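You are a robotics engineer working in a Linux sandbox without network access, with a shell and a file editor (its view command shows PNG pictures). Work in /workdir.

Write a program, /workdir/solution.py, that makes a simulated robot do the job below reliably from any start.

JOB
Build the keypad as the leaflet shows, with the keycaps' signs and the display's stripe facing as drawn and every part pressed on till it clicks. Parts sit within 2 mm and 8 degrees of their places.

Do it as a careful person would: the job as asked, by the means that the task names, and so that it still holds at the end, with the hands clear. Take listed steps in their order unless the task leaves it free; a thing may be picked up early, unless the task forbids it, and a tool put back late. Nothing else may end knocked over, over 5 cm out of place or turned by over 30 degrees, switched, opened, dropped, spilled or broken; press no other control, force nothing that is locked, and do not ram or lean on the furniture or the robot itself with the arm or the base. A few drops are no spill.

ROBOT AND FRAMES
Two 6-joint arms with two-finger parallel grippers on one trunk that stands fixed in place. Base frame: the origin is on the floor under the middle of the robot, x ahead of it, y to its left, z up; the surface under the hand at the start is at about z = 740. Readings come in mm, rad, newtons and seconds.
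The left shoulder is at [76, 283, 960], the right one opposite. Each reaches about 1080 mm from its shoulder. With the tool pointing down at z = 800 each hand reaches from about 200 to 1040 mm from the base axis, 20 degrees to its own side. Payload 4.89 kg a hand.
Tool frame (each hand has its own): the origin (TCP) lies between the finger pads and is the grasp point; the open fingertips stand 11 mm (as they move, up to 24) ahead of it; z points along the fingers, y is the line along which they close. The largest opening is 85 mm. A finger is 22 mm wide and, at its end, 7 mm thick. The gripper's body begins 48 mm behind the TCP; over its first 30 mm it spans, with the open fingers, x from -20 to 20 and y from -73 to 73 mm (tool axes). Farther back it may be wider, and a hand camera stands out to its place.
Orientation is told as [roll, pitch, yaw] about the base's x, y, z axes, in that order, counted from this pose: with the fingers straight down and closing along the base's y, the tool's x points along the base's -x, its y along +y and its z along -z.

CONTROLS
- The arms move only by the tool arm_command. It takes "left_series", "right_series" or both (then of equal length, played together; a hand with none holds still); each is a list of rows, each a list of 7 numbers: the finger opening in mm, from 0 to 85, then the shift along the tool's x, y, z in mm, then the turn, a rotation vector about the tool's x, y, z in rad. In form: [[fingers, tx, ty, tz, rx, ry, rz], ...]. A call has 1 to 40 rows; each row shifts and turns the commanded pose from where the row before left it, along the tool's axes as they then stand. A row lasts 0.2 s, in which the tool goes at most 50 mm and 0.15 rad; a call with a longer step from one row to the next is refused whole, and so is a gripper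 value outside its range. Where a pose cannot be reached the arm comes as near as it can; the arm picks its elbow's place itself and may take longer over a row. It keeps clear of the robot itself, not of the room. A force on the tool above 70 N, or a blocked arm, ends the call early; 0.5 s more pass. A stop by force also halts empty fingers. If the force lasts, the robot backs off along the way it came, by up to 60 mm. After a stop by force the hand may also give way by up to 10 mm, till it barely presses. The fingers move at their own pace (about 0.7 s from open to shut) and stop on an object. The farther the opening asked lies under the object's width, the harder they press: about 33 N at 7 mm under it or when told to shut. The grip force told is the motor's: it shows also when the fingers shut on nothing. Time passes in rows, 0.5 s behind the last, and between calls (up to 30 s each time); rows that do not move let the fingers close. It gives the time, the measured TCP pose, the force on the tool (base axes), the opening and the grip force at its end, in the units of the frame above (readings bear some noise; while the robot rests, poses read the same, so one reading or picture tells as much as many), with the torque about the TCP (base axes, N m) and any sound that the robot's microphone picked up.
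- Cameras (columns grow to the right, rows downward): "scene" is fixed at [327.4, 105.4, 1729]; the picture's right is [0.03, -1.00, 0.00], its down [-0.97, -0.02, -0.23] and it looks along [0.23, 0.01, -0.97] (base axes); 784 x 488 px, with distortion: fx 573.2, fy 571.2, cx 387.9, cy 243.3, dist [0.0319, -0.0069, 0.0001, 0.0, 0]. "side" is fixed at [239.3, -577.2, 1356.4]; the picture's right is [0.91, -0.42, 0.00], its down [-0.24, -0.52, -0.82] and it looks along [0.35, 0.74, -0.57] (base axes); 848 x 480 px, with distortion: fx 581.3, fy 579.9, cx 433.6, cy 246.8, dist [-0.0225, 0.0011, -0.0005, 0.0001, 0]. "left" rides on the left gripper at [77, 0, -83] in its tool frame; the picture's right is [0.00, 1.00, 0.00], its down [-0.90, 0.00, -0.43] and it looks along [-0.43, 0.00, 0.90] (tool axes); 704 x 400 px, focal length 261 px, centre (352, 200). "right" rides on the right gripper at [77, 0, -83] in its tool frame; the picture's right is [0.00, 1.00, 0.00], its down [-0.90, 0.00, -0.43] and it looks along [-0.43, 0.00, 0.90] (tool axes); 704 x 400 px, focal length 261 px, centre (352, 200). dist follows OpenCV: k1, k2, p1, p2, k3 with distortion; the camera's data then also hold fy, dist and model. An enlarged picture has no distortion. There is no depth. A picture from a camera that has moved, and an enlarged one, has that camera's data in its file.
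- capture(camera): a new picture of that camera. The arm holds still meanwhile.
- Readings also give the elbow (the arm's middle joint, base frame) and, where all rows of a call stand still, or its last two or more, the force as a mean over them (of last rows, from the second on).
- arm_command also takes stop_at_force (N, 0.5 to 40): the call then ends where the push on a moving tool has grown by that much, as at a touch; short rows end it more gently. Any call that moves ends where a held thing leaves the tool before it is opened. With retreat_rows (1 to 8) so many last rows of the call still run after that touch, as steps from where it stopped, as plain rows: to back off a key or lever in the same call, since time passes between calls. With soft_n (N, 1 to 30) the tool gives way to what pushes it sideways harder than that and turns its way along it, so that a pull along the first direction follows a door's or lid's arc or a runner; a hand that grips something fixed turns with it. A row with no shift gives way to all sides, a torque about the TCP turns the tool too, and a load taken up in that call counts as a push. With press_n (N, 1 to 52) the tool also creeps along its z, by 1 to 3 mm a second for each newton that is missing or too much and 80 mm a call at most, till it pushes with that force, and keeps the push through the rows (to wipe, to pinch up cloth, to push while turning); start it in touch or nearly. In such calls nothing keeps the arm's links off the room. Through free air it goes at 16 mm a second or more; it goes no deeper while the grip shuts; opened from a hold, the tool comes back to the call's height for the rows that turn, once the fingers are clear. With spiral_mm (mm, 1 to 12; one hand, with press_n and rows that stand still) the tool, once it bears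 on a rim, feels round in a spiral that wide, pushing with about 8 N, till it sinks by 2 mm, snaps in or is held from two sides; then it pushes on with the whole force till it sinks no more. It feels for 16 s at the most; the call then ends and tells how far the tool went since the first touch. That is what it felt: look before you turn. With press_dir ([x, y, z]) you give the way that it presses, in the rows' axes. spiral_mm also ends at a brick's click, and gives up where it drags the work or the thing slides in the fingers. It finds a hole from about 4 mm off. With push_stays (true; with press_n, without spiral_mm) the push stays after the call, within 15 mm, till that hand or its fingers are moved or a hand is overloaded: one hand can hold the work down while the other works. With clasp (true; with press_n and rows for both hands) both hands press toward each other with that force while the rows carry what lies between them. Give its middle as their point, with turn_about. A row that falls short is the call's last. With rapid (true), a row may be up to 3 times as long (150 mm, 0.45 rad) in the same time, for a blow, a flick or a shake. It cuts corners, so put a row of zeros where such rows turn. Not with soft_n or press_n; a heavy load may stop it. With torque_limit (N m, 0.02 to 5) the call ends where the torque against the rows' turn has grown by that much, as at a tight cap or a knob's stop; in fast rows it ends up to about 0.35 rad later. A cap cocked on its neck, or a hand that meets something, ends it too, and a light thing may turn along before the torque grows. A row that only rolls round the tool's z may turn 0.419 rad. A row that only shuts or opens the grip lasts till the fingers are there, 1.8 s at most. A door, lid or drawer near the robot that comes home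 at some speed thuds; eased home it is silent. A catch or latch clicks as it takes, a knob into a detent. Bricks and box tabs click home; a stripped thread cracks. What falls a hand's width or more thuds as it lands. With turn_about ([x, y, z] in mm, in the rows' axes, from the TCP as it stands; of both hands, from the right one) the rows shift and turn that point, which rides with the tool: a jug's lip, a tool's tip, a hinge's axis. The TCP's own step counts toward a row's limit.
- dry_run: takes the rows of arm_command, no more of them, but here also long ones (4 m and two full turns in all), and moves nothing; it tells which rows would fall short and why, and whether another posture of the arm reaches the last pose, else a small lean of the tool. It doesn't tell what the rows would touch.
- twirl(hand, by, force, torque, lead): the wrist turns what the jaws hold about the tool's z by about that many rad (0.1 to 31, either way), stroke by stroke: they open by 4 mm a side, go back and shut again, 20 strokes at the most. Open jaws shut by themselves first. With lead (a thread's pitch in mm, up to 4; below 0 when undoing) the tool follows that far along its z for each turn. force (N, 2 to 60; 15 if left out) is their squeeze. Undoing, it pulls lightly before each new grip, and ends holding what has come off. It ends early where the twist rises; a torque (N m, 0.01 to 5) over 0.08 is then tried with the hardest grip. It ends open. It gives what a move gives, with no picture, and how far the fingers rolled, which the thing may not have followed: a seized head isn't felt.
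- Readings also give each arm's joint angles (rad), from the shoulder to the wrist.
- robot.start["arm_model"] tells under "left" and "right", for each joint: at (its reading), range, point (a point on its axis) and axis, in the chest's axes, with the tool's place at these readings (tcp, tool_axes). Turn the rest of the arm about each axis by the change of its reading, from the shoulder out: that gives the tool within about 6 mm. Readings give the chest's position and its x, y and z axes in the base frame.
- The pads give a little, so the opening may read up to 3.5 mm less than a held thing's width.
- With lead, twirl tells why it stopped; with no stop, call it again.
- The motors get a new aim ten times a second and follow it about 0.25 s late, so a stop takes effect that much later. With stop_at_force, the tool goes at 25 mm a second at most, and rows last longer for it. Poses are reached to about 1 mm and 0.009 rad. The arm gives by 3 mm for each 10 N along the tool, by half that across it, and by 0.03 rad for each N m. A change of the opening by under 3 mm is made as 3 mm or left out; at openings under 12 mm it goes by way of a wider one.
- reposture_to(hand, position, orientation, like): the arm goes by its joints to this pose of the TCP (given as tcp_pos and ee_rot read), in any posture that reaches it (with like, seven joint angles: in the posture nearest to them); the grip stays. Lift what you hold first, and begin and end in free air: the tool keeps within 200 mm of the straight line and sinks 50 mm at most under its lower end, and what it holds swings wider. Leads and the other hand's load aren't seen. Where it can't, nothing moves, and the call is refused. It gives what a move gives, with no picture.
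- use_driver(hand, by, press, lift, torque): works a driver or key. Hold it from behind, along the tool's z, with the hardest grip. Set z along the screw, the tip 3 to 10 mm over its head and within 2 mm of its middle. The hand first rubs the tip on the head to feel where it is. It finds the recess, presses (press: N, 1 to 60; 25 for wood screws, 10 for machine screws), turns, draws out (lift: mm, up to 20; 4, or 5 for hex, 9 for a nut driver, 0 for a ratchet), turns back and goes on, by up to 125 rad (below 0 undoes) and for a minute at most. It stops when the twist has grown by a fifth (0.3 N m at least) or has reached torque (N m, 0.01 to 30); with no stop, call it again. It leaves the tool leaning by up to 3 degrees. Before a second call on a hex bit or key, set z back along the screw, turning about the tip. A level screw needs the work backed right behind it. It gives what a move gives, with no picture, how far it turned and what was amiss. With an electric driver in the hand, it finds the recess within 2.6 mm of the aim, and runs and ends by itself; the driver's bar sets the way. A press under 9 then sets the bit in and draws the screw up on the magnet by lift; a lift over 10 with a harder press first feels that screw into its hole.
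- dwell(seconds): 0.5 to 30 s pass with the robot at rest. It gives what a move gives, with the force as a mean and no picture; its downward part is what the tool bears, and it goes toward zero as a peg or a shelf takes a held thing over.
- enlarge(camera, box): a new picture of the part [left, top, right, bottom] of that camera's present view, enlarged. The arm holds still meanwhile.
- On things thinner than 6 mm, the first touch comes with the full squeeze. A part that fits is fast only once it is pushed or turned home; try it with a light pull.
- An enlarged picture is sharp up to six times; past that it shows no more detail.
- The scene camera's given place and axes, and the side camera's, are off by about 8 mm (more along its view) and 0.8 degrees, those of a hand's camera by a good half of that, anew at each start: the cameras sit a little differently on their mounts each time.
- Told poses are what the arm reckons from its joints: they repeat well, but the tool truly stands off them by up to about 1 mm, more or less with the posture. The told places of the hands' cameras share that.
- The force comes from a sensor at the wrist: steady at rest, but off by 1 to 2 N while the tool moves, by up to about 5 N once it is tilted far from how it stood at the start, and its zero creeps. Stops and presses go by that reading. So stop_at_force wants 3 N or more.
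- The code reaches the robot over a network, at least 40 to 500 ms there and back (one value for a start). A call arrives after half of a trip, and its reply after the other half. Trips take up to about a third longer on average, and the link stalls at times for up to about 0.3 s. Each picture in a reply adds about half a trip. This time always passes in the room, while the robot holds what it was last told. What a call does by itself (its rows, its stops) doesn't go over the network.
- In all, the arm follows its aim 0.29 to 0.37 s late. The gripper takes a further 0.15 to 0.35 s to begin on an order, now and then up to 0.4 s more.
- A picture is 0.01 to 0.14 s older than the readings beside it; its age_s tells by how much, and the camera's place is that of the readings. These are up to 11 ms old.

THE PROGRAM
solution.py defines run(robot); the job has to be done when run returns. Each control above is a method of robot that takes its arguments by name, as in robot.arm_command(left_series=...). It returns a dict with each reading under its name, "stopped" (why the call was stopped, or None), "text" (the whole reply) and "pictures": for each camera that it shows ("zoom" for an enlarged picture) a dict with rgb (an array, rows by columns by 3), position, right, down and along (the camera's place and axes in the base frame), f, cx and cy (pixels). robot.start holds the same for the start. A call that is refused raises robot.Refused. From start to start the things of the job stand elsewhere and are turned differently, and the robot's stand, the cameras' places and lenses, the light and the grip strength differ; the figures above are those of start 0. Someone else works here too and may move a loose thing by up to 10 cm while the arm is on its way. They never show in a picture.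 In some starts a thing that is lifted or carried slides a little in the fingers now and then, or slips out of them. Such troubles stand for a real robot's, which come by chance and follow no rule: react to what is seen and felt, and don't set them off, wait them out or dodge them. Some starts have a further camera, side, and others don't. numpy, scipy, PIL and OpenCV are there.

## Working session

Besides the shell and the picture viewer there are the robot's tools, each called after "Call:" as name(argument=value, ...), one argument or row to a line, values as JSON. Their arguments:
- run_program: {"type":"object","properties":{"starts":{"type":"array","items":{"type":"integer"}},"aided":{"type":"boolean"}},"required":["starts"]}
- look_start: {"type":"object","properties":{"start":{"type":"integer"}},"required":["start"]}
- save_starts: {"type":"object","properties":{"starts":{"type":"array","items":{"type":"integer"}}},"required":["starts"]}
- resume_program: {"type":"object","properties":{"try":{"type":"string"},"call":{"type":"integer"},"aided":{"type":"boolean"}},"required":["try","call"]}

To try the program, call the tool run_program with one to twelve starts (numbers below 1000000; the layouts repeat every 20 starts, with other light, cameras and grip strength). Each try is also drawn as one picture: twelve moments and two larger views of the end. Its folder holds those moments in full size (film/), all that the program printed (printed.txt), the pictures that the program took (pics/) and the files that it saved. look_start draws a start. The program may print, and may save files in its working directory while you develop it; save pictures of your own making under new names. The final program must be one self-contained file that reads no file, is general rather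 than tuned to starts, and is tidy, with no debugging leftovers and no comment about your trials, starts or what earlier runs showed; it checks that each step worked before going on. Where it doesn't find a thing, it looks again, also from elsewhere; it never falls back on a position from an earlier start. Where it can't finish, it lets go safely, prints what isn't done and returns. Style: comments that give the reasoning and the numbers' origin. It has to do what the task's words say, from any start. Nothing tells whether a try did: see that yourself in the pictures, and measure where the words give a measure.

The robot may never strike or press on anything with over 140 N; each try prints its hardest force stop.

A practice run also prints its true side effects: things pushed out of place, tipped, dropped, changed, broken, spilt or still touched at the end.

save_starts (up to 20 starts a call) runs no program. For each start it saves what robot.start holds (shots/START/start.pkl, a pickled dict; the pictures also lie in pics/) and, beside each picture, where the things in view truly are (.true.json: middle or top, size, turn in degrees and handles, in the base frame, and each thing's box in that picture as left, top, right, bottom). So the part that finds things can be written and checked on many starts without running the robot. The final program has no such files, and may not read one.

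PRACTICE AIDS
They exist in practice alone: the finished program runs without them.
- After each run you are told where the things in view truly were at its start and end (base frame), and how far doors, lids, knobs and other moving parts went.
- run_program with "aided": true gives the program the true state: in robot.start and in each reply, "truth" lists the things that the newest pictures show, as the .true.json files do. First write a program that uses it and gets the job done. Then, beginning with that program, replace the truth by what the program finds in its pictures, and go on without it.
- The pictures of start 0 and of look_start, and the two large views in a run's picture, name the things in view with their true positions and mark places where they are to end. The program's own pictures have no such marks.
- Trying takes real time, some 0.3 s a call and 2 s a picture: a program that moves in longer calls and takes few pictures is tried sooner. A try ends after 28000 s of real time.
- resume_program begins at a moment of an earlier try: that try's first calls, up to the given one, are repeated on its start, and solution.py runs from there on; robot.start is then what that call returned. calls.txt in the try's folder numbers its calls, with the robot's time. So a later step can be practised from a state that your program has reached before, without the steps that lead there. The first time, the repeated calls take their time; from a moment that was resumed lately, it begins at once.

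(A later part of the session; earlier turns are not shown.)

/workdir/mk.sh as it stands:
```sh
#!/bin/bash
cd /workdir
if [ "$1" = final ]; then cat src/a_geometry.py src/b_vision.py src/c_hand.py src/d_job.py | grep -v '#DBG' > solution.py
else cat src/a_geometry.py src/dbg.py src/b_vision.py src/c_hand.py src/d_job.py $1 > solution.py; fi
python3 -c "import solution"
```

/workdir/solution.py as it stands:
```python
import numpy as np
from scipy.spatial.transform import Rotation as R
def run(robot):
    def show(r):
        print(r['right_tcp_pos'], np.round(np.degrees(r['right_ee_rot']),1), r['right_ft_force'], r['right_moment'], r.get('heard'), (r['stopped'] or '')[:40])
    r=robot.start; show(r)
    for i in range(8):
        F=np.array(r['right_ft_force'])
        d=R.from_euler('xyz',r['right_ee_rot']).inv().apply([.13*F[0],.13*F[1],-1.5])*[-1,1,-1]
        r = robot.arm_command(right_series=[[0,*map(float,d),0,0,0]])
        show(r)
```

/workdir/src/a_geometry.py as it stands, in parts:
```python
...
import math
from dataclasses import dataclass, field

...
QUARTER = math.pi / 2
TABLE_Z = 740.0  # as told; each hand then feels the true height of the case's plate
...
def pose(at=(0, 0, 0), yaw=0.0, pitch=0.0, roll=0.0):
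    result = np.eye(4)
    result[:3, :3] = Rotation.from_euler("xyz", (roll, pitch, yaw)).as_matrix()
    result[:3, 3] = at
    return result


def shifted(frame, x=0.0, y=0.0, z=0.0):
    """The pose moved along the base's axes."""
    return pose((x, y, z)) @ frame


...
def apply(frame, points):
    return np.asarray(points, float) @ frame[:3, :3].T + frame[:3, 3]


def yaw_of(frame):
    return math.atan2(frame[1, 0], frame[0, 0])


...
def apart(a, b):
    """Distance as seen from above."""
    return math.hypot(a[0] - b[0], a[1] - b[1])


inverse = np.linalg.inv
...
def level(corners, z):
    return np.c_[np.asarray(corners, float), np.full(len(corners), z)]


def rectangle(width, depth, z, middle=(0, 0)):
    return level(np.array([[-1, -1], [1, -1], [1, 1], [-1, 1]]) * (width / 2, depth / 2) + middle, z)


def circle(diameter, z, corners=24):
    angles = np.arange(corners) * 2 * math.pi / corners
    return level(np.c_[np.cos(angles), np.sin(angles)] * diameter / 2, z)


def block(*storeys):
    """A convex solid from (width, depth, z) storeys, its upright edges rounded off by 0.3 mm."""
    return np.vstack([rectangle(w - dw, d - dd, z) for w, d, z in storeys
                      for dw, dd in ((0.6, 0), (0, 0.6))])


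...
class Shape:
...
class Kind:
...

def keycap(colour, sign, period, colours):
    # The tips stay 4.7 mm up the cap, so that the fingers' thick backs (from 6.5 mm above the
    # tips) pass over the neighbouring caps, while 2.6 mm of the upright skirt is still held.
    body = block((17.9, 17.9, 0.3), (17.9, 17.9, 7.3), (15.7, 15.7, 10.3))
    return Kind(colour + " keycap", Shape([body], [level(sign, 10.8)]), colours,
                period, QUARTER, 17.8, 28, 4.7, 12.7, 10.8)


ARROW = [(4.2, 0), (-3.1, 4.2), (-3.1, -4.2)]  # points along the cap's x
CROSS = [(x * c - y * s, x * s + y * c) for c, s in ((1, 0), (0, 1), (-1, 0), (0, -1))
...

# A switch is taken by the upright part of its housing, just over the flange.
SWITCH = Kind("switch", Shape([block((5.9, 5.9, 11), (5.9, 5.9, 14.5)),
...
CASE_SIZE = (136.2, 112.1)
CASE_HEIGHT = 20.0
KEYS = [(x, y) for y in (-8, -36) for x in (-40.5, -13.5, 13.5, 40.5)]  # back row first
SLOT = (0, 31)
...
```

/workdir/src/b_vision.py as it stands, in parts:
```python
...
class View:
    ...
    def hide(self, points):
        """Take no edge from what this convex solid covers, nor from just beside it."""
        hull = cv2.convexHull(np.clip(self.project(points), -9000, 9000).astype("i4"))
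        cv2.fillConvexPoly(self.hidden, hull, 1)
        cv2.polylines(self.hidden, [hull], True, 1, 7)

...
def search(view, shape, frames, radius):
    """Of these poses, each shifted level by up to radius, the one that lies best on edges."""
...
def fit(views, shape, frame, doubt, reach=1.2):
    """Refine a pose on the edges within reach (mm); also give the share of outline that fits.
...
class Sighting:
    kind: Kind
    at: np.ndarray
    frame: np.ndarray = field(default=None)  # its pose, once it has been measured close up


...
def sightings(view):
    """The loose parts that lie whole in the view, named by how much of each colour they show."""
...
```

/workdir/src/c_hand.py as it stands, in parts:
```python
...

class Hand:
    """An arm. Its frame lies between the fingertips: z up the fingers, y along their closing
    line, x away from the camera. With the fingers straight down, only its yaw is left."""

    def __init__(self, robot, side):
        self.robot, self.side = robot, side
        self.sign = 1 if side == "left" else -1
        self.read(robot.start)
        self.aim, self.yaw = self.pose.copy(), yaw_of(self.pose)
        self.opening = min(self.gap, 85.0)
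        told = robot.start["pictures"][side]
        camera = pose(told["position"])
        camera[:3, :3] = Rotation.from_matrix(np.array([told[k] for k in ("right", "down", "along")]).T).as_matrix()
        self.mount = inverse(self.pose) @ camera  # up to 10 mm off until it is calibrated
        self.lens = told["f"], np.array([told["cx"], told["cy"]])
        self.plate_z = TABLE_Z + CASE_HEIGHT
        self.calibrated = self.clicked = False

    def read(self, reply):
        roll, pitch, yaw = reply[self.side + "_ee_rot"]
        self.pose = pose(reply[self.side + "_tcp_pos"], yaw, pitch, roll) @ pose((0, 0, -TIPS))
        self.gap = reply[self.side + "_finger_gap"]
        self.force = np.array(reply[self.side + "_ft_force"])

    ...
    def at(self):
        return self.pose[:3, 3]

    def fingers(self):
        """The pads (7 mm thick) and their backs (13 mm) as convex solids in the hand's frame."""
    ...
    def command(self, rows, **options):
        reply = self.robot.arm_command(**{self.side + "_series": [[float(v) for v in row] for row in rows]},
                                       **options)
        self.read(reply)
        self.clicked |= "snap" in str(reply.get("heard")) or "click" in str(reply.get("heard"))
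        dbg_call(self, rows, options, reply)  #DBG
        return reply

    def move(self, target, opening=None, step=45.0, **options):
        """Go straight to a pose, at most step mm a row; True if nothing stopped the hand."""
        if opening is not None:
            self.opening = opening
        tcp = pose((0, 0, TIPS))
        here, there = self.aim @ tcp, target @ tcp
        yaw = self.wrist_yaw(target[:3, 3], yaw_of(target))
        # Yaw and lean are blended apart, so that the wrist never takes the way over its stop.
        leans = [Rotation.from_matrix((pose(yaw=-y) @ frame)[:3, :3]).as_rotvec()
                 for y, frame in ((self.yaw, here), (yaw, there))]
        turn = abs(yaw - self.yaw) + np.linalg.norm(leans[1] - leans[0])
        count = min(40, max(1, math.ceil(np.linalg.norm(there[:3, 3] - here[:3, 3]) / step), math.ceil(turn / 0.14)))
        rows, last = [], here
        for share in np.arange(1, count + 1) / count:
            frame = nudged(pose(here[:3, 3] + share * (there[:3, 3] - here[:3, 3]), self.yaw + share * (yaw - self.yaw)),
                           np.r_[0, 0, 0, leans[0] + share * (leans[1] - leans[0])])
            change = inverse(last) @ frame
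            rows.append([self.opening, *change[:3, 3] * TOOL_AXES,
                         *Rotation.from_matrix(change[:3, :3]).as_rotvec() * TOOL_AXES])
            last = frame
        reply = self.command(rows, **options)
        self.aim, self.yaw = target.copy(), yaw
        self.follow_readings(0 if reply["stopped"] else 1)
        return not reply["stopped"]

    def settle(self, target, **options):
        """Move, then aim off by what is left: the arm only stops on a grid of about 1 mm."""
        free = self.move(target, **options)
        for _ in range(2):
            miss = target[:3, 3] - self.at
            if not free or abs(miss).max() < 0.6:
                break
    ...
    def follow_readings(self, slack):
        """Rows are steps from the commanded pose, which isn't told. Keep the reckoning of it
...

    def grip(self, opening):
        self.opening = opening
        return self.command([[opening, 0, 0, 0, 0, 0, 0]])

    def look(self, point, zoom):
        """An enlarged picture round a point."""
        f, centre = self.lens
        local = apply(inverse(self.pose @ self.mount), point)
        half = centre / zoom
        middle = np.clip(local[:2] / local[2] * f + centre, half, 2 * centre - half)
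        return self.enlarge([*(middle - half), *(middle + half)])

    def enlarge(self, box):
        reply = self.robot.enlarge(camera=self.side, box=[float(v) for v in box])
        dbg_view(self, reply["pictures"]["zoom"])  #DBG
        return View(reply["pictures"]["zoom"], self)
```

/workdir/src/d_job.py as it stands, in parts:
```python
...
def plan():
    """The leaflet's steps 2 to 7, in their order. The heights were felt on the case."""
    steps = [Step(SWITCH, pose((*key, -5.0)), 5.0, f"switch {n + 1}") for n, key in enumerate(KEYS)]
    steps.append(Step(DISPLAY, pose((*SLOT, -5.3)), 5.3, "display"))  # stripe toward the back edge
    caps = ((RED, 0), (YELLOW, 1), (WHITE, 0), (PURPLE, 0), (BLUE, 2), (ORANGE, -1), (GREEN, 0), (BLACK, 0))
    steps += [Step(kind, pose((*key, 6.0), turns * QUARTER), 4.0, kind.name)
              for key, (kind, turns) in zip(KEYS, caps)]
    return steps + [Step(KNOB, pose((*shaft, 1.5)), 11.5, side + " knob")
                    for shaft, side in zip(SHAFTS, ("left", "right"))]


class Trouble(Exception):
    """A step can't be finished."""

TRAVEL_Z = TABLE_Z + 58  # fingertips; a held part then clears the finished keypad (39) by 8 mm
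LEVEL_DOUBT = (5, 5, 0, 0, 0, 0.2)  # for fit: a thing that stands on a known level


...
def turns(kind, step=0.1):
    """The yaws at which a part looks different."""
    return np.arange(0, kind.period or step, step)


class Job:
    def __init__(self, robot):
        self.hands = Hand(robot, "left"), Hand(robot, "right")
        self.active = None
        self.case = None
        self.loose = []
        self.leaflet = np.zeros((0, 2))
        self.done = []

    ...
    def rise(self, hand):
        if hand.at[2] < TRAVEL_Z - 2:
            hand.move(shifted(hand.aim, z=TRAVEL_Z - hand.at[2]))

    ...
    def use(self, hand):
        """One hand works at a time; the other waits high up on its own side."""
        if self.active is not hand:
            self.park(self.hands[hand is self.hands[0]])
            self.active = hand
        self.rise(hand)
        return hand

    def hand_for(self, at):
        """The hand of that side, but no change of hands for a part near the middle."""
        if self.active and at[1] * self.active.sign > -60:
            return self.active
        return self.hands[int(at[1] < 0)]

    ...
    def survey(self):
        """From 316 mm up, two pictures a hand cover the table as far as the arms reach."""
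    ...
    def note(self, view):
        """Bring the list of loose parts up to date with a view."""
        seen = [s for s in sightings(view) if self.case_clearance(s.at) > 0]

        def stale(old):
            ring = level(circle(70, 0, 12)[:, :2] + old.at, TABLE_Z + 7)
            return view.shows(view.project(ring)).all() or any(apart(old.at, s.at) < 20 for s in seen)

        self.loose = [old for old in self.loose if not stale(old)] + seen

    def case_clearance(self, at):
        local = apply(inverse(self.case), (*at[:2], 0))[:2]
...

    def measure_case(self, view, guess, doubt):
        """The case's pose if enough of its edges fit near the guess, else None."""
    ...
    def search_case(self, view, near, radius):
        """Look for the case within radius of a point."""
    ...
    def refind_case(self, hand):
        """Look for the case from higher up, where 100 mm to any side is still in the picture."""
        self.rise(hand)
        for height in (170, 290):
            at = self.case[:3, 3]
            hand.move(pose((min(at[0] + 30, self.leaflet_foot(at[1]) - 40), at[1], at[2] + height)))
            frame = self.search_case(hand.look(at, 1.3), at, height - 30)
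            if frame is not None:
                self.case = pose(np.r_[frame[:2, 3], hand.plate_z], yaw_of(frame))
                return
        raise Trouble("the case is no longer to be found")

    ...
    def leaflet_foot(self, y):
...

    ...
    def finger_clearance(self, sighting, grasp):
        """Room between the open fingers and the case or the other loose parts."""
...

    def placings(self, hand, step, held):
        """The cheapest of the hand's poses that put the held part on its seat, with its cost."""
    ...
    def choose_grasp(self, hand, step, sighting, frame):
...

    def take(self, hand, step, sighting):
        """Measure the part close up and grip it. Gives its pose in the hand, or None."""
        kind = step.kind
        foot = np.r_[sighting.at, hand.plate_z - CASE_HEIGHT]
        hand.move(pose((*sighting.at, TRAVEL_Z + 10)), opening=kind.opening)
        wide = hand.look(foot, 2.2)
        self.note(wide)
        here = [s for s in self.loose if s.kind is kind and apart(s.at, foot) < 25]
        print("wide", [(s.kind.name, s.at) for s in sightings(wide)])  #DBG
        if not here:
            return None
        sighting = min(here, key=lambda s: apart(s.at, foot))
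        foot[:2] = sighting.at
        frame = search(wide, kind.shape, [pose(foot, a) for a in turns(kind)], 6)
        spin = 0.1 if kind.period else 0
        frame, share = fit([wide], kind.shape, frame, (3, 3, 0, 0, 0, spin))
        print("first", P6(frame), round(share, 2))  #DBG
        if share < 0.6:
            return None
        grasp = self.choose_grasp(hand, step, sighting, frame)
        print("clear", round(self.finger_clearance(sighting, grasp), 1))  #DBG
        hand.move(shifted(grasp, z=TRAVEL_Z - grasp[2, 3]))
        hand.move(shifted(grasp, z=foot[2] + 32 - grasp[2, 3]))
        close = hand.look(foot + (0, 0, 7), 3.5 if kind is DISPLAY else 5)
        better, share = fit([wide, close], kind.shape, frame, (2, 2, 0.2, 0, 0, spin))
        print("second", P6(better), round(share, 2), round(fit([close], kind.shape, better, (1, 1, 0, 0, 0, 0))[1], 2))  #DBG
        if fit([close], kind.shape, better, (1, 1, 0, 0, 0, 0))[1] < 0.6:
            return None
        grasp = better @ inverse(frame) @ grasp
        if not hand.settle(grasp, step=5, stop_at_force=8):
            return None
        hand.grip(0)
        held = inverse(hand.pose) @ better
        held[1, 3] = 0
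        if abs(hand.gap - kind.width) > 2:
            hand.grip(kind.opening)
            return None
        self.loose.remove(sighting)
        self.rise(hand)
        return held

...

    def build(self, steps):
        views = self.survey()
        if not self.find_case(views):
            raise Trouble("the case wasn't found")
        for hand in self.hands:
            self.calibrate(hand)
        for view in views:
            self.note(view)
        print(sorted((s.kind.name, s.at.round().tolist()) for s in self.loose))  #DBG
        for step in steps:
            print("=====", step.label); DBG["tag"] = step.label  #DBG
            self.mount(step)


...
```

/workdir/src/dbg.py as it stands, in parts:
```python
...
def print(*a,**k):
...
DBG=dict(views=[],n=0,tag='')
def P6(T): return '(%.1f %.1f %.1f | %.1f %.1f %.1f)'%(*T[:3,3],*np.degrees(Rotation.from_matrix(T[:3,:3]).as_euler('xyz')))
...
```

```bash
cd /workdir && cp -r src src_v1 && python3 - <<'EOF'
import re
p='src/a_geometry.py'; s=open(p).read()
a=s.index('def keycap('); b=s.index('ARROW =')
s=s[:a]+'''def keycap(colour, sign, period, colours):
    # With the tips 5.5 mm up the cap, the fingers' thick backs (from 6.5 mm above the tips)
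    # pass over the neighbouring caps, while the upright skirt is still held.
    body = block((17.9, 17.9, 0), (17.9, 17.9, 6.9), (15.7, 15.7, 9.9))
    return Kind(colour + " keycap", Shape([body], [level(sign, 10.4)]), colours,
                period, QUARTER, 17.5, 28, 5.5, 12.7, 10.4)


'''+s[b:]
a=s.index('# A switch is taken'); b=s.index('KINDS =')
s=s[:a]+'''# The fingers hold a switch's housing with their tips 4.5 to 6.8 mm up: lower they meet the
# flange, higher they ride up the taper.
SWITCH = Kind("switch", Shape([block((5.95, 5.95, 11.1), (5.95, 5.95, 13.9), (4.7, 4.7, 15)),
                               block((14.5, 14.5, 6.1), (14.5, 14.5, 8.9), (11.6, 11.6, 11.1)),
                               block((15.5, 15.5, 5), (15.5, 15.5, 6.1)),
                               block((13.5, 13.5, 1), (13.5, 13.5, 5))], []),
              dict(white=135, red=22, dark=5), QUARTER, QUARTER, 14.8, 25, 5.6, 11.0, 15.0)
DISPLAY = Kind("display", Shape([block((43.9, 21.8, 5), (43.9, 21.8, 12.9)),
                                 block((40, 18, 1.4), (40, 18, 5))],
                                [rectangle(40.4, 4.9, 13.8, (0, 7.5))], 3.0),
               dict(dark=600, orange=280), 4 * QUARTER, 2 * QUARTER, 21.9, 32, 7.0, 24.6, 13.8)
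KNOB = Kind("knob", Shape([np.vstack([circle(21.4, 0), circle(21.4, 16)])], [], 3.0),
            dict(gold=420), 0.0, QUARTER / 3, 21.2, 32, 7.0, 10.8, 16.0)
'''+s[b:]
s=s.replace("CASE_HEIGHT = 20.0","CASE_HEIGHT = 19.6")
open(p,'w').write(s)

p='src/c_hand.py'; s=open(p).read()
s=s.replace('''        self.calibrated = self.clicked = False
''','''        self.calibrated = False
        self.holding = False
        self.clicks = 0  # parts heard to snap home, less those heard to pop out again
''')
s=s.replace('''        self.clicked |= "snap" in str(reply.get("heard")) or "click" in str(reply.get("heard"))
''','''        heard = str(reply.get("heard"))
        self.clicks += heard.count("snap") + heard.count("click") - heard.count("pop")
''')
s=s.replace('''        self.follow_readings(0 if reply["stopped"] else 1)
        return not reply["stopped"]
''','''        self.follow_readings(0 if reply["stopped"] else 1)
        self.check_hold()
        return not reply["stopped"]

    def check_hold(self):
        if self.holding and self.gap < 3:
            self.holding = False
            raise Dropped
''')
s=s.replace('''    def grip(self, opening):
        self.opening = opening
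        return self.command([[opening, 0, 0, 0, 0, 0, 0]])
''','''    def grip(self, opening):
        self.opening = opening
        self.command([[opening, 0, 0, 0, 0, 0, 0]])
        self.holding = opening == 0 and self.gap > 3

    def touch(self, depth):
        """Go down by at most depth, slowly; True if the hand met something."""
        return not self.move(shifted(self.aim, z=-depth), step=1.5, stop_at_force=6)

    def feel_round(self):
        """Let a part that stands on a rim find its way in."""
        self.command([[self.opening, 0, 0, 0, 0, 0, 0]] * 3, press_n=10, spiral_mm=2.5)
        self.follow_readings(0)
        self.check_hold()

    def press(self, clicks, floor):
        """Push down until so many clicks are counted, with 38 N at most and no lower than floor.

        The arm is a spring that pushes outward with a third of its load, enough to drag the
        case or to pry a switch loose. So each step (1.7 mm, 4.5 N) also gives way sideways.
        """
        for _ in range(14):
            if self.clicks >= clicks or self.force[2] > 38 or self.at[2] < floor:
                break
            self.move(shifted(self.aim, *(0.13 * self.force[:2]), -1.7))
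        self.move(self.pose if self.force[2] > 4 else self.aim)
''')
s=s.replace('''class Hand:
''','''class Dropped(Exception):
    """A part has slipped out of the fingers."""


class Hand:
''')
open(p,'w').write(s)

p='src/b_vision.py'; s=open(p).read()
s=s.replace('''    frame: np.ndarray = field(default=None)  # its pose, once it has been measured close up
''','''    failures: int = 0  # vain tries to take it
''')
open(p,'w').write(s)
p='src/a_geometry.py'; s=open(p).read()
s=s.replace("import dataclass, field","import dataclass")
open(p,'w').write(s)

p='src/d_job.py'; s=open(p).read()
s=s.replace('pose((*SLOT, -5.3)), 5.3,','pose((*SLOT, -5.0)), 5.0,').replace('pose((*key, 6.0), turns * QUARTER), 4.0','pose((*key, 6.4), turns * QUARTER), 3.6').replace('pose((*shaft, 1.5)), 11.5','pose((*shaft, 2.0)), 11.5')
s=s.replace('''TRAVEL_Z = TABLE_Z + 58  # fingertips; a held part then clears the finished keypad (39) by 8 mm
LEVEL_DOUBT = (5, 5, 0, 0, 0, 0.2)  # for fit: a thing that stands on a known level
''','''TRAVEL_Z = TABLE_Z + 52  # fingertips; a held part then clears the finished keypad (38) by 7 mm
''')
a=s.index('    def take(self'); b=s.index('    def build(self')
s=s[:a]+'''    def take(self, hand, step, sighting):
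        """Measure the part close up and grip it. Gives its pose in the hand, or None."""
        kind = step.kind
        foot = np.r_[sighting.at, hand.plate_z - CASE_HEIGHT]
        hand.move(pose((*sighting.at, TABLE_Z + 68)), opening=kind.opening)
        wide = hand.look(foot, 2.2)
        self.note(wide)
        here = [s for s in self.loose if s.kind is kind and apart(s.at, foot) < 25]
        print("wide", [(s.kind.name, s.at) for s in sightings(wide)])  #DBG
        if not here:
            return None
        sighting = min(here, key=lambda s: apart(s.at, foot))
        sighting.failures += 1
        foot[:2] = sighting.at
        frame = search(wide, kind.shape, [pose(foot, a) for a in turns(kind)], 6)
        spin = 0.1 if kind.period else 0
        frame, share = fit([wide], kind.shape, frame, (3, 3, 0, 0, 0, spin))
        print("first", P6(frame), round(share, 2))  #DBG
        if share < 0.6:
            return None
        grasp = self.choose_grasp(hand, step, sighting, frame)
        print("clear", round(self.finger_clearance(sighting, grasp), 1))  #DBG
        hand.move(shifted(grasp, z=TRAVEL_Z - grasp[2, 3]))
        hand.move(shifted(grasp, z=foot[2] + 32 - grasp[2, 3]))
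        close = hand.look(foot + (0, 0, 7), 3.5 if kind is DISPLAY else 5)
        better, share = fit([close], kind.shape, frame, (2, 2, 0, 0, 0, spin), 1.6)
        print("second", P6(better), round(share, 2))  #DBG
        if share < 0.6:
            return None
        if not hand.settle(better @ inverse(frame) @ grasp, step=5, stop_at_force=8):
            return None
        hand.grip(0)
        held = inverse(hand.pose) @ better
        held[1, 3] = 0  # the fingers have centred it
        if abs(hand.gap - kind.width) > 1.2:
            hand.grip(kind.opening)
            return None
        self.loose.remove(sighting)
        return held

    def look_down(self, hand, at, height=200):
        self.rise(hand)
        hand.move(pose((*at[:2], TABLE_Z + height)), opening=85)
        self.note(hand.enlarge([132, 0, 572, 250]))

    def fetch(self, step):
        for attempt in range(10):
            known = [s for s in self.loose if s.kind is step.kind]
            if not known:
                print("EVENT survey")  #DBG
                for view in self.survey():
                    self.note(view)
                continue
            sighting = min(known, key=lambda s: (s.failures, self.hand_for(s.at) is not self.active,
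                                                 apart(s.at, self.case[:2, 3])))
            hand = self.use(self.hand_for(sighting.at))
            held = self.take(hand, step, sighting)
            if held is not None:
                return hand, held
            print("EVENT take failed")  #DBG
            self.look_down(hand, sighting.at, 230)
        raise Trouble("it wasn't found, or couldn't be gripped")

    def free_spot(self, hand, room):
        """The nearest place on the table with this much room, well in reach and short of the leaflet."""
        def cost(spot):
            gaps = [self.case_clearance(spot), self.leaflet_foot(spot[1]) - spot[0]]
            gaps += [apart(spot, other.at) - other.kind.radius for other in self.loose]
            return apart(spot, hand.at) + 20 * max(0, room - min(gaps))

        return min(((x, y * hand.sign) for x in range(360, 701, 10) for y in range(-60, 361, 10)), key=cost)

    def put_down(self, hand, kind):
        """Set the held part on a free spot, to be taken afresh."""
        self.rise(hand)
        spot = self.free_spot(hand, 45)
        print("EVENT put down", spot)  #DBG
        hand.move(pose((*spot, TRAVEL_Z), hand.yaw), step=25)
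        hand.move(shifted(hand.aim, z=-30), step=5, stop_at_force=6)
        hand.touch(24)
        hand.grip(hand.gap + 10)
        self.loose.append(Sighting(kind, np.array(spot, float)))
        self.rise(hand)

    # ------------------------------------------------------------ mounting a part

    def in_hand(self, hand, kind, held):
        """The part's pose in the hand, or None if it has slid or turned in the fingers.

        One camera can hardly tell a shift along its view, so the height stays as gripped.
        """
        view = hand.look(hand.at, 3.5 if kind is DISPLAY else 5)
        frame, share = fit([view], kind.shape, hand.pose @ held, (1.5, 1.5, 0, 0, 0, 0))
        print("held", P6(held), P6(inverse(hand.pose) @ frame), round(share, 2))  #DBG
        steady = share > 0.6 and apart(frame[:2, 3], (hand.pose @ held)[:2, 3]) < 1.5
        if not steady: print("EVENT slid", P6(held), P6(inverse(hand.pose) @ frame), round(share, 2))  #DBG
        return inverse(hand.pose) @ frame if steady and abs(hand.gap - kind.width) < 1.5 else None

    def over_seat(self, seat, held, height):
        """The upright pose of the hand that has the held part this high over its seat."""
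        frame = self.case @ seat @ inverse(held)
        upright = pose(frame[:3, 3], yaw_of(frame))
        return shifted(upright, *(apply(self.case, seat[:3, 3] + (0, 0, height)) - apply(upright, held[:3, 3])))

    def bring(self, hand, step, held):
        """Carry the part to just over its place, and measure it and the case there.

        Gives the seat and the part's pose in the hand, or None if the part has to be put down.
        """
        for _ in range(3):
            seat = self.placings(hand, step, held)[1]
            above = self.over_seat(seat, held, step.entry + 6)
            self.rise(hand)
            hand.move(shifted(above, z=TRAVEL_Z - above[2, 3]), step=25)
            arrived = hand.move(above, step=5, stop_at_force=6)
            held = self.in_hand(hand, step.kind, held)
            if held is None:
                return None
            view = hand.look(self.case[:3, 3], 1.4)
            view.hide(body(step.kind, hand.pose @ held))
            case = self.measure_case(view, self.case, (3, 3, 0.5, 0, 0, 0.05))
            if case is not None and arrived:
                self.case = case
                return seat, held
            print("EVENT case moved", arrived)  #DBG
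            self.rise(hand)
            view = hand.look(self.case[:3, 3], 1)
            view.hide(body(step.kind, hand.pose @ held))
            case = self.search_case(view, self.case[:2, 3], 110)
            if case is None:
                self.case_lost = True
                return None
            self.case = case
        return None

    def insert(self, hand, step, seat, held):
        """Set the part in and press it. True if it is in its place, if perhaps not yet home."""
        home = self.over_seat(seat, held, 0)[2, 3]
        wanted = hand.clicks + 1
        hand.settle(self.over_seat(seat, held, step.entry + 2), stop_at_force=6)
        hand.touch(step.entry + 5)
        print("touch", P6(inverse(self.case @ seat) @ hand.pose @ held))  #DBG
        if hand.at[2] > home + 2.6:  # a part that has gone in waits 1 to 2 mm over its seat
            print("EVENT on rim", P6(inverse(self.case @ seat) @ hand.pose @ held))  #DBG
            hand.feel_round()
        if hand.at[2] > home + 2.6:
            print("EVENT still on rim")  #DBG
            return False
        hand.press(wanted, home - 2)
        print("pressed", P6(inverse(self.case @ seat) @ hand.pose @ held), hand.clicks - wanted)  #DBG
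        return hand.clicks >= wanted or hand.at[2] < home + 0.5

    def press_on_top(self, hand, step, clicks):
        """Press a part that is in its place with the shut fingertips."""
        top = self.case @ step.seat @ pose((0, 0, step.kind.height))
        yaw = hand.yaw
        hand.move(pose(top[:3, 3] + (0, 0, 12), yaw), opening=0)
        hand.move(shifted(hand.aim, z=-4))
        hand.touch(11)
        print("EVENT top press", round(hand.at[2] - top[2, 3], 1))  #DBG
        hand.press(clicks, top[2, 3] - 2)
        print("EVENT top pressed", round(hand.at[2] - top[2, 3], 1), hand.clicks - clicks)  #DBG
        home = hand.clicks >= clicks or abs(hand.at[2] - top[2, 3]) < 0.7
        self.rise(hand)
        return home

    def mount(self, step):
        for _ in range(10):
            hand, held = self.fetch(step)
            origin, wanted = hand.at.copy(), hand.clicks + 1
            try:
                placing = self.bring(hand, step, held)
                if placing is None or not self.insert(hand, step, *placing):
                    self.put_down(hand, step.kind)
                    if self.case_lost:
                        self.refind_case(hand)
                    continue
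            except Dropped:
                print("EVENT lost", origin, hand.at, "case", round(self.case_clearance(hand.at)))  #DBG
                before = list(self.loose)
                self.look_down(hand, hand.at + 30 * (origin - hand.at) / max(apart(origin, hand.at), 30))
                print("EVENT new", [(s.kind.name, s.at) for s in self.loose if all(apart(s.at, o.at) > 10 for o in before)])  #DBG
                continue
            hand.grip(hand.gap + 3.6)  # the least that the gripper does; it fits between the caps
            self.rise(hand)
            if hand.clicks >= wanted or self.press_on_top(hand, step, wanted):
                self.done.append(step)
                return
            raise Trouble("it wouldn't click home")
        raise Trouble("it couldn't be brought to its place")

'''+s[b:]
s=s.replace("        self.case = None\n        self.loose","        self.case = None\n        self.case_lost = False\n        self.loose")
s=s.replace('''                self.case = pose(np.r_[frame[:2, 3], hand.plate_z], yaw_of(frame))
                return
''','''                self.case, self.case_lost = pose(np.r_[frame[:2, 3], hand.plate_z], yaw_of(frame)), False
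                return
''')
s=s.replace('''        self.loose = [old for old in self.loose if not stale(old)] + seen
''','''        for new in seen:
            new.failures = sum(old.failures for old in self.loose if apart(old.at, new.at) < 10)
        self.loose = [old for old in self.loose if not stale(old)] + seen
''')
open(p,'w').write(s)
EOF
./mk.sh
```

```text
(no output)
```

Call:
run_program(
  starts=[3,4,6,7,8,9],
)

```text
start 3: the program ran to its end; ended at 598 s after 456 calls; force stops 0; side effects: none; picture: runs/017_start3/film.png
truly, at the start (base frame, mm): keypad case middle [596.0, -99.0, 756.0], turned 70.0 degrees; key switch middle [679.0, 121.0, 748.0], turned 179.0 degrees; key switch middle [635.0, 132.0, 748.0], turned 111.0 degrees; key switch middle [749.0, 76.0, 748.0], turned 83.0 degrees; key switch middle [661.0, 169.0, 748.0], turned 88.0 degrees; key switch middle [674.0, 244.0, 748.0], turned -39.0 degrees; key switch middle [525.0, 23.0, 748.0], turned -94.0 degrees; key switch middle [482.0, 46.0, 748.0], turned -99.0 degrees; key switch middle [545.0, 193.0, 748.0], turned -85.0 degrees; red keycap middle [723.0, -123.0, 745.0], turned 168.0 degrees; yellow keycap middle [453.0, -142.0, 745.0], turned -95.0 degrees; white keycap middle [601.0, -332.0, 745.0], turned -33.0 degrees; purple keycap middle [783.0, -190.0, 745.0], turned -93.0 degrees; blue keycap middle [512.0, 112.0, 745.0], turned 129.0 degrees; orange keycap middle [523.0, -261.0, 745.0], turned 3.0 degrees; green keycap middle [393.0, -97.0, 745.0], turned -141.0 degrees
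truly, at the end (base frame, mm): keypad case middle [531.0, -80.0, 756.0], turned 70.0 degrees; key switch middle [543.0, -70.0, 763.0], turned 70.0 degrees; key switch middle [534.0, -95.0, 763.0], turned -19.0 degrees; key switch middle [552.0, -44.0, 763.0], turned -110.0 degrees; key switch middle [560.0, -105.0, 763.0], turned -21.0 degrees; key switch middle [569.0, -79.0, 763.0], turned -110.0 degrees; key switch middle [578.0, -54.0, 763.0], turned -110.0 degrees; key switch middle [524.0, -121.0, 763.0], turned -110.0 degrees; key switch middle [551.0, -130.0, 763.0], turned 160.0 degrees; red keycap middle [524.0, -121.0, 771.0], turned -109.0 degrees; yellow keycap middle [534.0, -95.0, 771.0], turned 70.0 degrees; white keycap middle [543.0, -70.0, 772.0], turned 69.0 degrees; purple keycap middle [783.0, -190.0, 745.0], turned -93.0 degrees; blue keycap middle [512.0, 112.0, 745.0], turned 129.0 degrees; orange keycap middle [523.0, -261.0, 745.0], turned 3.0 degrees; green keycap middle [393.0, -97.0, 745.0], turned -141.0 degrees
42 switch 1 EVENT take failed
58 switch 1 EVENT case moved True
66 switch 1 EVENT on rim (0.5 -0.1 3.8 | -0.1 0.0 -0.0)
92 switch 2 EVENT on rim (-0.3 -0.2 3.9 | 0.5 -0.1 0.1)
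119 switch 3 EVENT on rim (0.2 0.1 3.7 | 0.0 -0.1 0.3)
142 switch 4 EVENT case moved True
144 switch 4 EVENT put down (600, 20)
190 switch 5 EVENT on rim (0.2 0.2 4.2 | 0.2 -0.5 0.1)
253 switch 8 EVENT take failed
272 switch 8 EVENT on rim (-0.1 0.1 3.7 | 0.1 -0.3 0.2)
328 yellow keycap EVENT survey
371 white keycap EVENT lost [ 600.88 -333.27  745.1 ] [543.11 -69.34 791.5 ] case -48
373 white keycap EVENT new []
373 white keycap EVENT survey
382 white keycap EVENT survey
390 white keycap EVENT survey
398 white keycap EVENT survey
406 white keycap EVENT survey
414 white keycap EVENT survey
422 white keycap EVENT survey
430 white keycap EVENT survey
438 white keycap EVENT survey
446 white keycap EVENT survey
454 white keycap Not finished: it wasn't found, or couldn't be gripped

start 4: the program ran to its end; ended at 443 s after 301 calls; force stops 0; side effects: none; picture: runs/017_start4/film.png
truly, at the start (base frame, mm): keypad case middle [534.0, 0.0, 756.0], turned -83.0 degrees; key switch middle [629.0, 146.0, 748.0], turned -105.0 degrees; key switch middle [406.0, 178.0, 748.0], turned 170.0 degrees; key switch middle [664.0, 231.0, 748.0], turned 91.0 degrees; key switch middle [388.0, -25.0, 748.0], turned -153.0 degrees; key switch middle [625.0, 341.0, 748.0], turned 117.0 degrees; key switch middle [653.0, 11.0, 748.0], turned -6.0 degrees; key switch middle [403.0, 96.0, 748.0], turned 162.0 degrees; key switch middle [661.0, 94.0, 748.0], turned -18.0 degrees; red keycap middle [659.0, -69.0, 745.0], turned 157.0 degrees; yellow keycap middle [564.0, -240.0, 745.0], turned 153.0 degrees; white keycap middle [520.0, -198.0, 745.0], turned -39.0 degrees; purple keycap middle [600.0, -138.0, 745.0], turned -91.0 degrees; blue keycap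 middle [455.0, -115.0, 745.0], turned -58.0 degrees; orange keycap middle [549.0, -321.0, 745.0], turned -93.0 degrees; green keycap middle [607.0, -300.0, 745.0], turned -52.0 degrees
truly, at the end (base frame, mm): keypad case middle [530.0, 4.0, 756.0], turned -83.0 degrees; key switch middle [527.0, -38.0, 763.0], turned -173.0 degrees; key switch middle [489.0, 40.0, 763.0], turned 96.0 degrees; key switch middle [492.0, 13.0, 763.0], turned 7.0 degrees; key switch middle [517.0, 43.0, 763.0], turned -83.0 degrees; key switch middle [496.0, -14.0, 763.0], turned 7.0 degrees; key switch middle [551.0, 40.0, 768.0], turned 173.0 degrees; key switch middle [523.0, -11.0, 763.0], turned 97.0 degrees; key switch middle [520.0, 16.0, 763.0], turned -83.0 degrees; red keycap middle [659.0, -69.0, 745.0], turned 157.0 degrees; yellow keycap middle [564.0, -240.0, 745.0], turned 153.0 degrees; white keycap middle [520.0, -198.0, 745.0], turned -39.0 degrees; purple keycap middle [600.0, -138.0, 745.0], turned -91.0 degrees; blue keycap middle [455.0, -115.0, 745.0], turned -58.0 degrees; orange keycap middle [549.0, -321.0, 745.0], turned -93.0 degrees; green keycap middle [607.0, -300.0, 745.0], turned -52.0 degrees
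47 switch 1 EVENT lost [652.7   11.85 745.8 ] [521.37  38.87 791.7 ] case -28
49 switch 1 EVENT new []
90 switch 2 EVENT on rim (-0.1 0.2 3.9 | 0.2 -0.4 0.5)
114 switch 3 EVENT on rim (0.2 -0.3 5.5 | -0.1 -0.2 -0.0)
185 switch 6 EVENT on rim (0.3 -0.2 3.9 | 0.3 0.2 0.0)
218 switch 8 EVENT survey
227 switch 8 EVENT survey
235 switch 8 EVENT survey
243 switch 8 EVENT survey
251 switch 8 EVENT survey
259 switch 8 EVENT survey
267 switch 8 EVENT survey
275 switch 8 EVENT survey
283 switch 8 EVENT survey
291 switch 8 EVENT survey
299 switch 8 Not finished: it wasn't found, or couldn't be gripped

start 6: the program ran to its end; ended at 794 s after 485 calls; force stops 0; side effects: none; picture: runs/017_start6/film.png
truly, at the start (base frame, mm): keypad case middle [531.0, -76.0, 756.0], turned -64.0 degrees; key switch middle [728.0, -245.0, 748.0], turned -175.0 degrees; key switch middle [633.0, 218.0, 748.0], turned -76.0 degrees; key switch middle [698.0, 8.0, 748.0], turned 127.0 degrees; key switch middle [527.0, 247.0, 748.0], turned -153.0 degrees; key switch middle [799.0, 52.0, 748.0], turned -94.0 degrees; key switch middle [522.0, 73.0, 748.0], turned 98.0 degrees; key switch middle [780.0, 91.0, 748.0], turned -180.0 degrees; key switch middle [642.0, 46.0, 748.0], turned 154.0 degrees; red keycap middle [479.0, -186.0, 745.0], turned 94.0 degrees; yellow keycap middle [674.0, -220.0, 745.0], turned 82.0 degrees; white keycap middle [601.0, -268.0, 745.0], turned -138.0 degrees; purple keycap middle [690.0, -44.0, 745.0], turned -91.0 degrees; blue keycap middle [751.0, -204.0, 745.0], turned 29.0 degrees; orange keycap middle [657.0, -9.0, 745.0], turned 87.0 degrees; green keycap middle [768.0, -130.0, 745.0], turned -106.0 degrees
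truly, at the end (base frame, mm): keypad case middle [525.0, -77.0, 756.0], turned -65.0 degrees; key switch middle [523.0, -93.0, 763.0], turned 115.0 degrees; key switch middle [498.0, -105.0, 763.0], turned -154.0 degrees; key switch middle [512.0, -69.0, 763.0], turned -155.0 degrees; key switch middle [510.0, -129.0, 763.0], turned 115.0 degrees; key switch middle [535.0, -117.0, 763.0], turned -155.0 degrees; key switch middle [475.0, -56.0, 763.0], turned 25.0 degrees; key switch middle [486.0, -81.0, 763.0], turned 115.0 degrees; key switch middle [500.0, -44.0, 763.0], turned -155.0 degrees; red keycap middle [500.0, -44.0, 771.0], turned -155.0 degrees; yellow keycap middle [512.0, -69.0, 771.0], turned -65.0 degrees; white keycap middle [523.0, -93.0, 771.0], turned 115.0 degrees; purple keycap middle [535.0, -117.0, 771.0], turned 115.0 degrees; blue keycap middle [475.0, -56.0, 771.0], turned -66.0 degrees; orange keycap middle [486.0, -81.0, 771.0], turned -65.0 degrees; green keycap middle [498.0, -105.0, 771.0], turned -65.0 degrees
72 switch 2 EVENT on rim (0.2 -0.0 4.1 | -0.1 0.3 -0.0)
95 switch 3 EVENT on rim (-0.0 0.3 3.7 | 0.2 0.3 -0.0)
147 switch 5 EVENT on rim (0.2 0.4 3.4 | 0.1 -0.3 -0.3)
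193 switch 7 EVENT on rim (0.0 0.1 4.3 | -0.3 -0.2 -0.4)
219 switch 8 EVENT on rim (0.1 -0.5 4.1 | 0.3 0.0 0.2)
454 left knob EVENT top press 2.0
460 left knob EVENT top pressed 0.8 0

start 7: the program ran to its end; ended at 692 s after 494 calls; force stops 0; side effects: none; picture: runs/017_start7/film.png
truly, at the start (base frame, mm): keypad case middle [336.0, 172.0, 756.0], turned 168.0 degrees; key switch middle [594.0, 66.0, 748.0], turned -161.0 degrees; key switch middle [660.0, 325.0, 748.0], turned 34.0 degrees; key switch middle [644.0, 187.0, 748.0], turned -104.0 degrees; key switch middle [586.0, 185.0, 748.0], turned 132.0 degrees; key switch middle [599.0, 126.0, 748.0], turned 141.0 degrees; key switch middle [547.0, 271.0, 748.0], turned -121.0 degrees; key switch middle [678.0, 111.0, 748.0], turned 122.0 degrees; key switch middle [518.0, -176.0, 748.0], turned -86.0 degrees; red keycap middle [531.0, -301.0, 745.0], turned 14.0 degrees; yellow keycap middle [545.0, -74.0, 745.0], turned 75.0 degrees; white keycap middle [556.0, -139.0, 745.0], turned 67.0 degrees; purple keycap middle [639.0, -19.0, 745.0], turned 76.0 degrees; blue keycap middle [694.0, -71.0, 745.0], turned 58.0 degrees; orange keycap middle [627.0, -56.0, 745.0], turned 102.0 degrees; green keycap middle [706.0, -293.0, 745.0], turned 122.0 degrees
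truly, at the end (base frame, mm): keypad case middle [333.0, 173.0, 756.0], turned 168.0 degrees; key switch middle [380.0, 200.0, 763.0], turned 169.0 degrees; key switch middle [301.0, 216.0, 763.0], turned -12.0 degrees; key switch middle [353.0, 206.0, 763.0], turned -101.0 degrees; key switch middle [321.0, 184.0, 763.0], turned 168.0 degrees; key switch middle [348.0, 178.0, 763.0], turned 168.0 degrees; key switch middle [295.0, 189.0, 763.0], turned -102.0 degrees; key switch middle [327.0, 211.0, 763.0], turned 168.0 degrees; key switch middle [374.0, 173.0, 763.0], turned -102.0 degrees; red keycap middle [374.0, 173.0, 771.0], turned -13.0 degrees; yellow keycap middle [348.0, 178.0, 771.0], turned 168.0 degrees; white keycap middle [321.0, 184.0, 771.0], turned 78.0 degrees; purple keycap middle [295.0, 189.0, 771.0], turned -12.0 degrees; blue keycap middle [380.0, 200.0, 771.0], turned 168.0 degrees; orange keycap middle [353.0, 206.0, 771.0], turned 169.0 degrees; green keycap middle [327.0, 211.0, 771.0], turned 168.0 degrees
40 switch 1 EVENT take failed
57 switch 1 EVENT on rim (-0.0 0.3 4.2 | 0.1 0.2 -0.1)
452 left knob EVENT top press 2.2
458 left knob EVENT top pressed 1.1 0
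485 right knob EVENT top press 2.6
491 right knob EVENT top pressed 1.3 0

start 8: the program ran to its end; ended at 607 s after 482 calls; force stops 0; side effects: none; picture: runs/017_start8/film.png
truly, at the start (base frame, mm): keypad case middle [710.0, -92.0, 756.0], turned 164.0 degrees; key switch middle [660.0, 78.0, 748.0], turned -75.0 degrees; key switch middle [756.0, 158.0, 748.0], turned 22.0 degrees; key switch middle [592.0, 30.0, 748.0], turned -86.0 degrees; key switch middle [616.0, -199.0, 748.0], turned 105.0 degrees; key switch middle [694.0, 39.0, 748.0], turned -100.0 degrees; key switch middle [615.0, 71.0, 748.0], turned 110.0 degrees; key switch middle [746.0, 64.0, 748.0], turned 150.0 degrees; key switch middle [733.0, 100.0, 748.0], turned -93.0 degrees; red keycap middle [727.0, -305.0, 745.0], turned -174.0 degrees; yellow keycap middle [698.0, -238.0, 745.0], turned -147.0 degrees; white keycap middle [659.0, -193.0, 745.0], turned 29.0 degrees; purple keycap middle [615.0, -241.0, 745.0], turned 177.0 degrees; blue keycap middle [552.0, -66.0, 745.0], turned -53.0 degrees; orange keycap middle [548.0, -111.0, 745.0], turned -16.0 degrees; green keycap middle [466.0, -296.0, 745.0], turned 15.0 degrees
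truly, at the end (base frame, mm): keypad case middle [703.0, -91.0, 756.0], turned 164.0 degrees; key switch middle [752.0, -68.0, 763.0], turned -105.0 degrees; key switch middle [674.0, -46.0, 763.0], turned -16.0 degrees; key switch middle [693.0, -80.0, 763.0], turned -106.0 degrees; key switch middle [719.0, -87.0, 763.0], turned 164.0 degrees; key switch middle [745.0, -95.0, 763.0], turned -106.0 degrees; key switch middle [726.0, -60.0, 763.0], turned 75.0 degrees; key switch middle [667.0, -73.0, 763.0], turned 164.0 degrees; key switch middle [700.0, -53.0, 763.0], turned -107.0 degrees; red keycap middle [745.0, -95.0, 771.0], turned 164.0 degrees; yellow keycap middle [719.0, -87.0, 771.0], turned 164.0 degrees; white keycap middle [693.0, -80.0, 771.0], turned -15.0 degrees; purple keycap middle [667.0, -73.0, 771.0], turned 164.0 degrees; blue keycap middle [752.0, -68.0, 771.0], turned 164.0 degrees; orange keycap middle [712.0, -70.0, 769.0], turned 73.0 degrees; green keycap middle [466.0, -296.0, 745.0], turned 15.0 degrees
123 switch 4 EVENT on rim (0.1 0.0 4.0 | 0.2 0.1 0.2)
147 switch 5 EVENT on rim (-0.0 0.0 4.6 | 0.2 -0.1 0.3)
197 switch 7 EVENT on rim (0.4 0.0 4.4 | 0.2 0.0 0.0)
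248 display EVENT on rim (-0.9 -0.5 4.5 | -0.2 0.3 0.0)
384 orange keycap EVENT lost [ 548.28 -110.57  745.6 ] [616.95 -91.38 792.4 ] case 15
386 orange keycap EVENT new [('orange keycap', array([600.93, -94.59]))]
397 orange keycap EVENT lost [602.65 -94.82 745.5 ] [716.75 -62.39 792.  ] case -24
399 orange keycap EVENT new []
399 orange keycap EVENT survey
408 orange keycap EVENT survey
416 orange keycap EVENT survey
424 orange keycap EVENT survey
432 orange keycap EVENT survey
440 orange keycap EVENT survey
448 orange keycap EVENT survey
456 orange keycap EVENT survey
464 orange keycap EVENT survey
472 orange keycap EVENT survey
480 orange keycap Not finished: it wasn't found, or couldn't be gripped

start 9: the program ran to its end; ended at 825 s after 546 calls; force stops 0; side effects: none; picture: runs/017_start9/film.png
truly, at the start (base frame, mm): keypad case middle [465.0, 39.0, 756.0], turned -46.0 degrees; key switch middle [437.0, 242.0, 748.0], turned 141.0 degrees; key switch middle [645.0, 160.0, 748.0], turned -53.0 degrees; key switch middle [534.0, 380.0, 748.0], turned 35.0 degrees; key switch middle [657.0, 120.0, 748.0], turned -51.0 degrees; key switch middle [643.0, 3.0, 748.0], turned -88.0 degrees; key switch middle [732.0, 313.0, 748.0], turned 12.0 degrees; key switch middle [490.0, 236.0, 748.0], turned -96.0 degrees; key switch middle [703.0, 108.0, 748.0], turned -136.0 degrees; red keycap middle [647.0, 40.0, 745.0], turned 101.0 degrees; yellow keycap middle [611.0, -112.0, 745.0], turned 168.0 degrees; white keycap middle [581.0, 55.0, 745.0], turned 45.0 degrees; purple keycap middle [563.0, -267.0, 745.0], turned 67.0 degrees; blue keycap middle [667.0, -45.0, 745.0], turned 59.0 degrees; orange keycap middle [691.0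, 290.0, 745.0], turned 10.0 degrees; green keycap middle [743.0, -12.0, 745.0], turned 116.0 degrees
truly, at the end (base frame, mm): keypad case middle [444.0, 105.0, 756.0], turned -53.0 degrees; key switch middle [445.0, 89.0, 763.0], turned 127.0 degrees; key switch middle [462.0, 68.0, 763.0], turned -53.0 degrees; key switch middle [423.0, 73.0, 763.0], turned -53.0 degrees; key switch middle [390.0, 116.0, 763.0], turned -53.0 degrees; key switch middle [413.0, 133.0, 763.0], turned -54.0 degrees; key switch middle [439.0, 51.0, 763.0], turned -54.0 degrees; key switch middle [429.0, 111.0, 763.0], turned -143.0 degrees; key switch middle [407.0, 94.0, 763.0], turned -144.0 degrees; red keycap middle [413.0, 133.0, 771.0], turned 36.0 degrees; yellow keycap middle [429.0, 111.0, 771.0], turned -53.0 degrees; white keycap middle [445.0, 89.0, 771.0], turned 127.0 degrees; purple keycap middle [462.0, 68.0, 771.0], turned 127.0 degrees; blue keycap middle [390.0, 116.0, 771.0], turned -53.0 degrees; orange keycap middle [407.0, 94.0, 771.0], turned -54.0 degrees; green keycap middle [423.0, 73.0, 771.0], turned -54.0 degrees
58 switch 1 EVENT on rim (-0.0 0.3 3.2 | 0.2 0.1 -0.0)
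151 switch 5 EVENT on rim (0.1 0.3 4.6 | 0.0 0.2 -0.3)
196 switch 7 EVENT on rim (0.0 0.1 3.6 | -0.2 -0.4 0.0)
240 display EVENT on rim (0.6 0.4 3.5 | -0.5 0.0 0.2)
261 red keycap EVENT case moved True
263 red keycap EVENT put down (380, 200)
422 green keycap EVENT slid (-0.0 0.0 -6.0 | -0.3 -0.2 -0.3) (-1.0 1.2 -6.0 | -0.3 -0.2 -0.3) 0.84
423 green keycap EVENT put down (360, 50)
500 left knob EVENT top press 1.9
506 left knob EVENT top pressed 0.9 0
537 right knob EVENT top press 2.3
543 right knob EVENT top pressed 1.3 0
```

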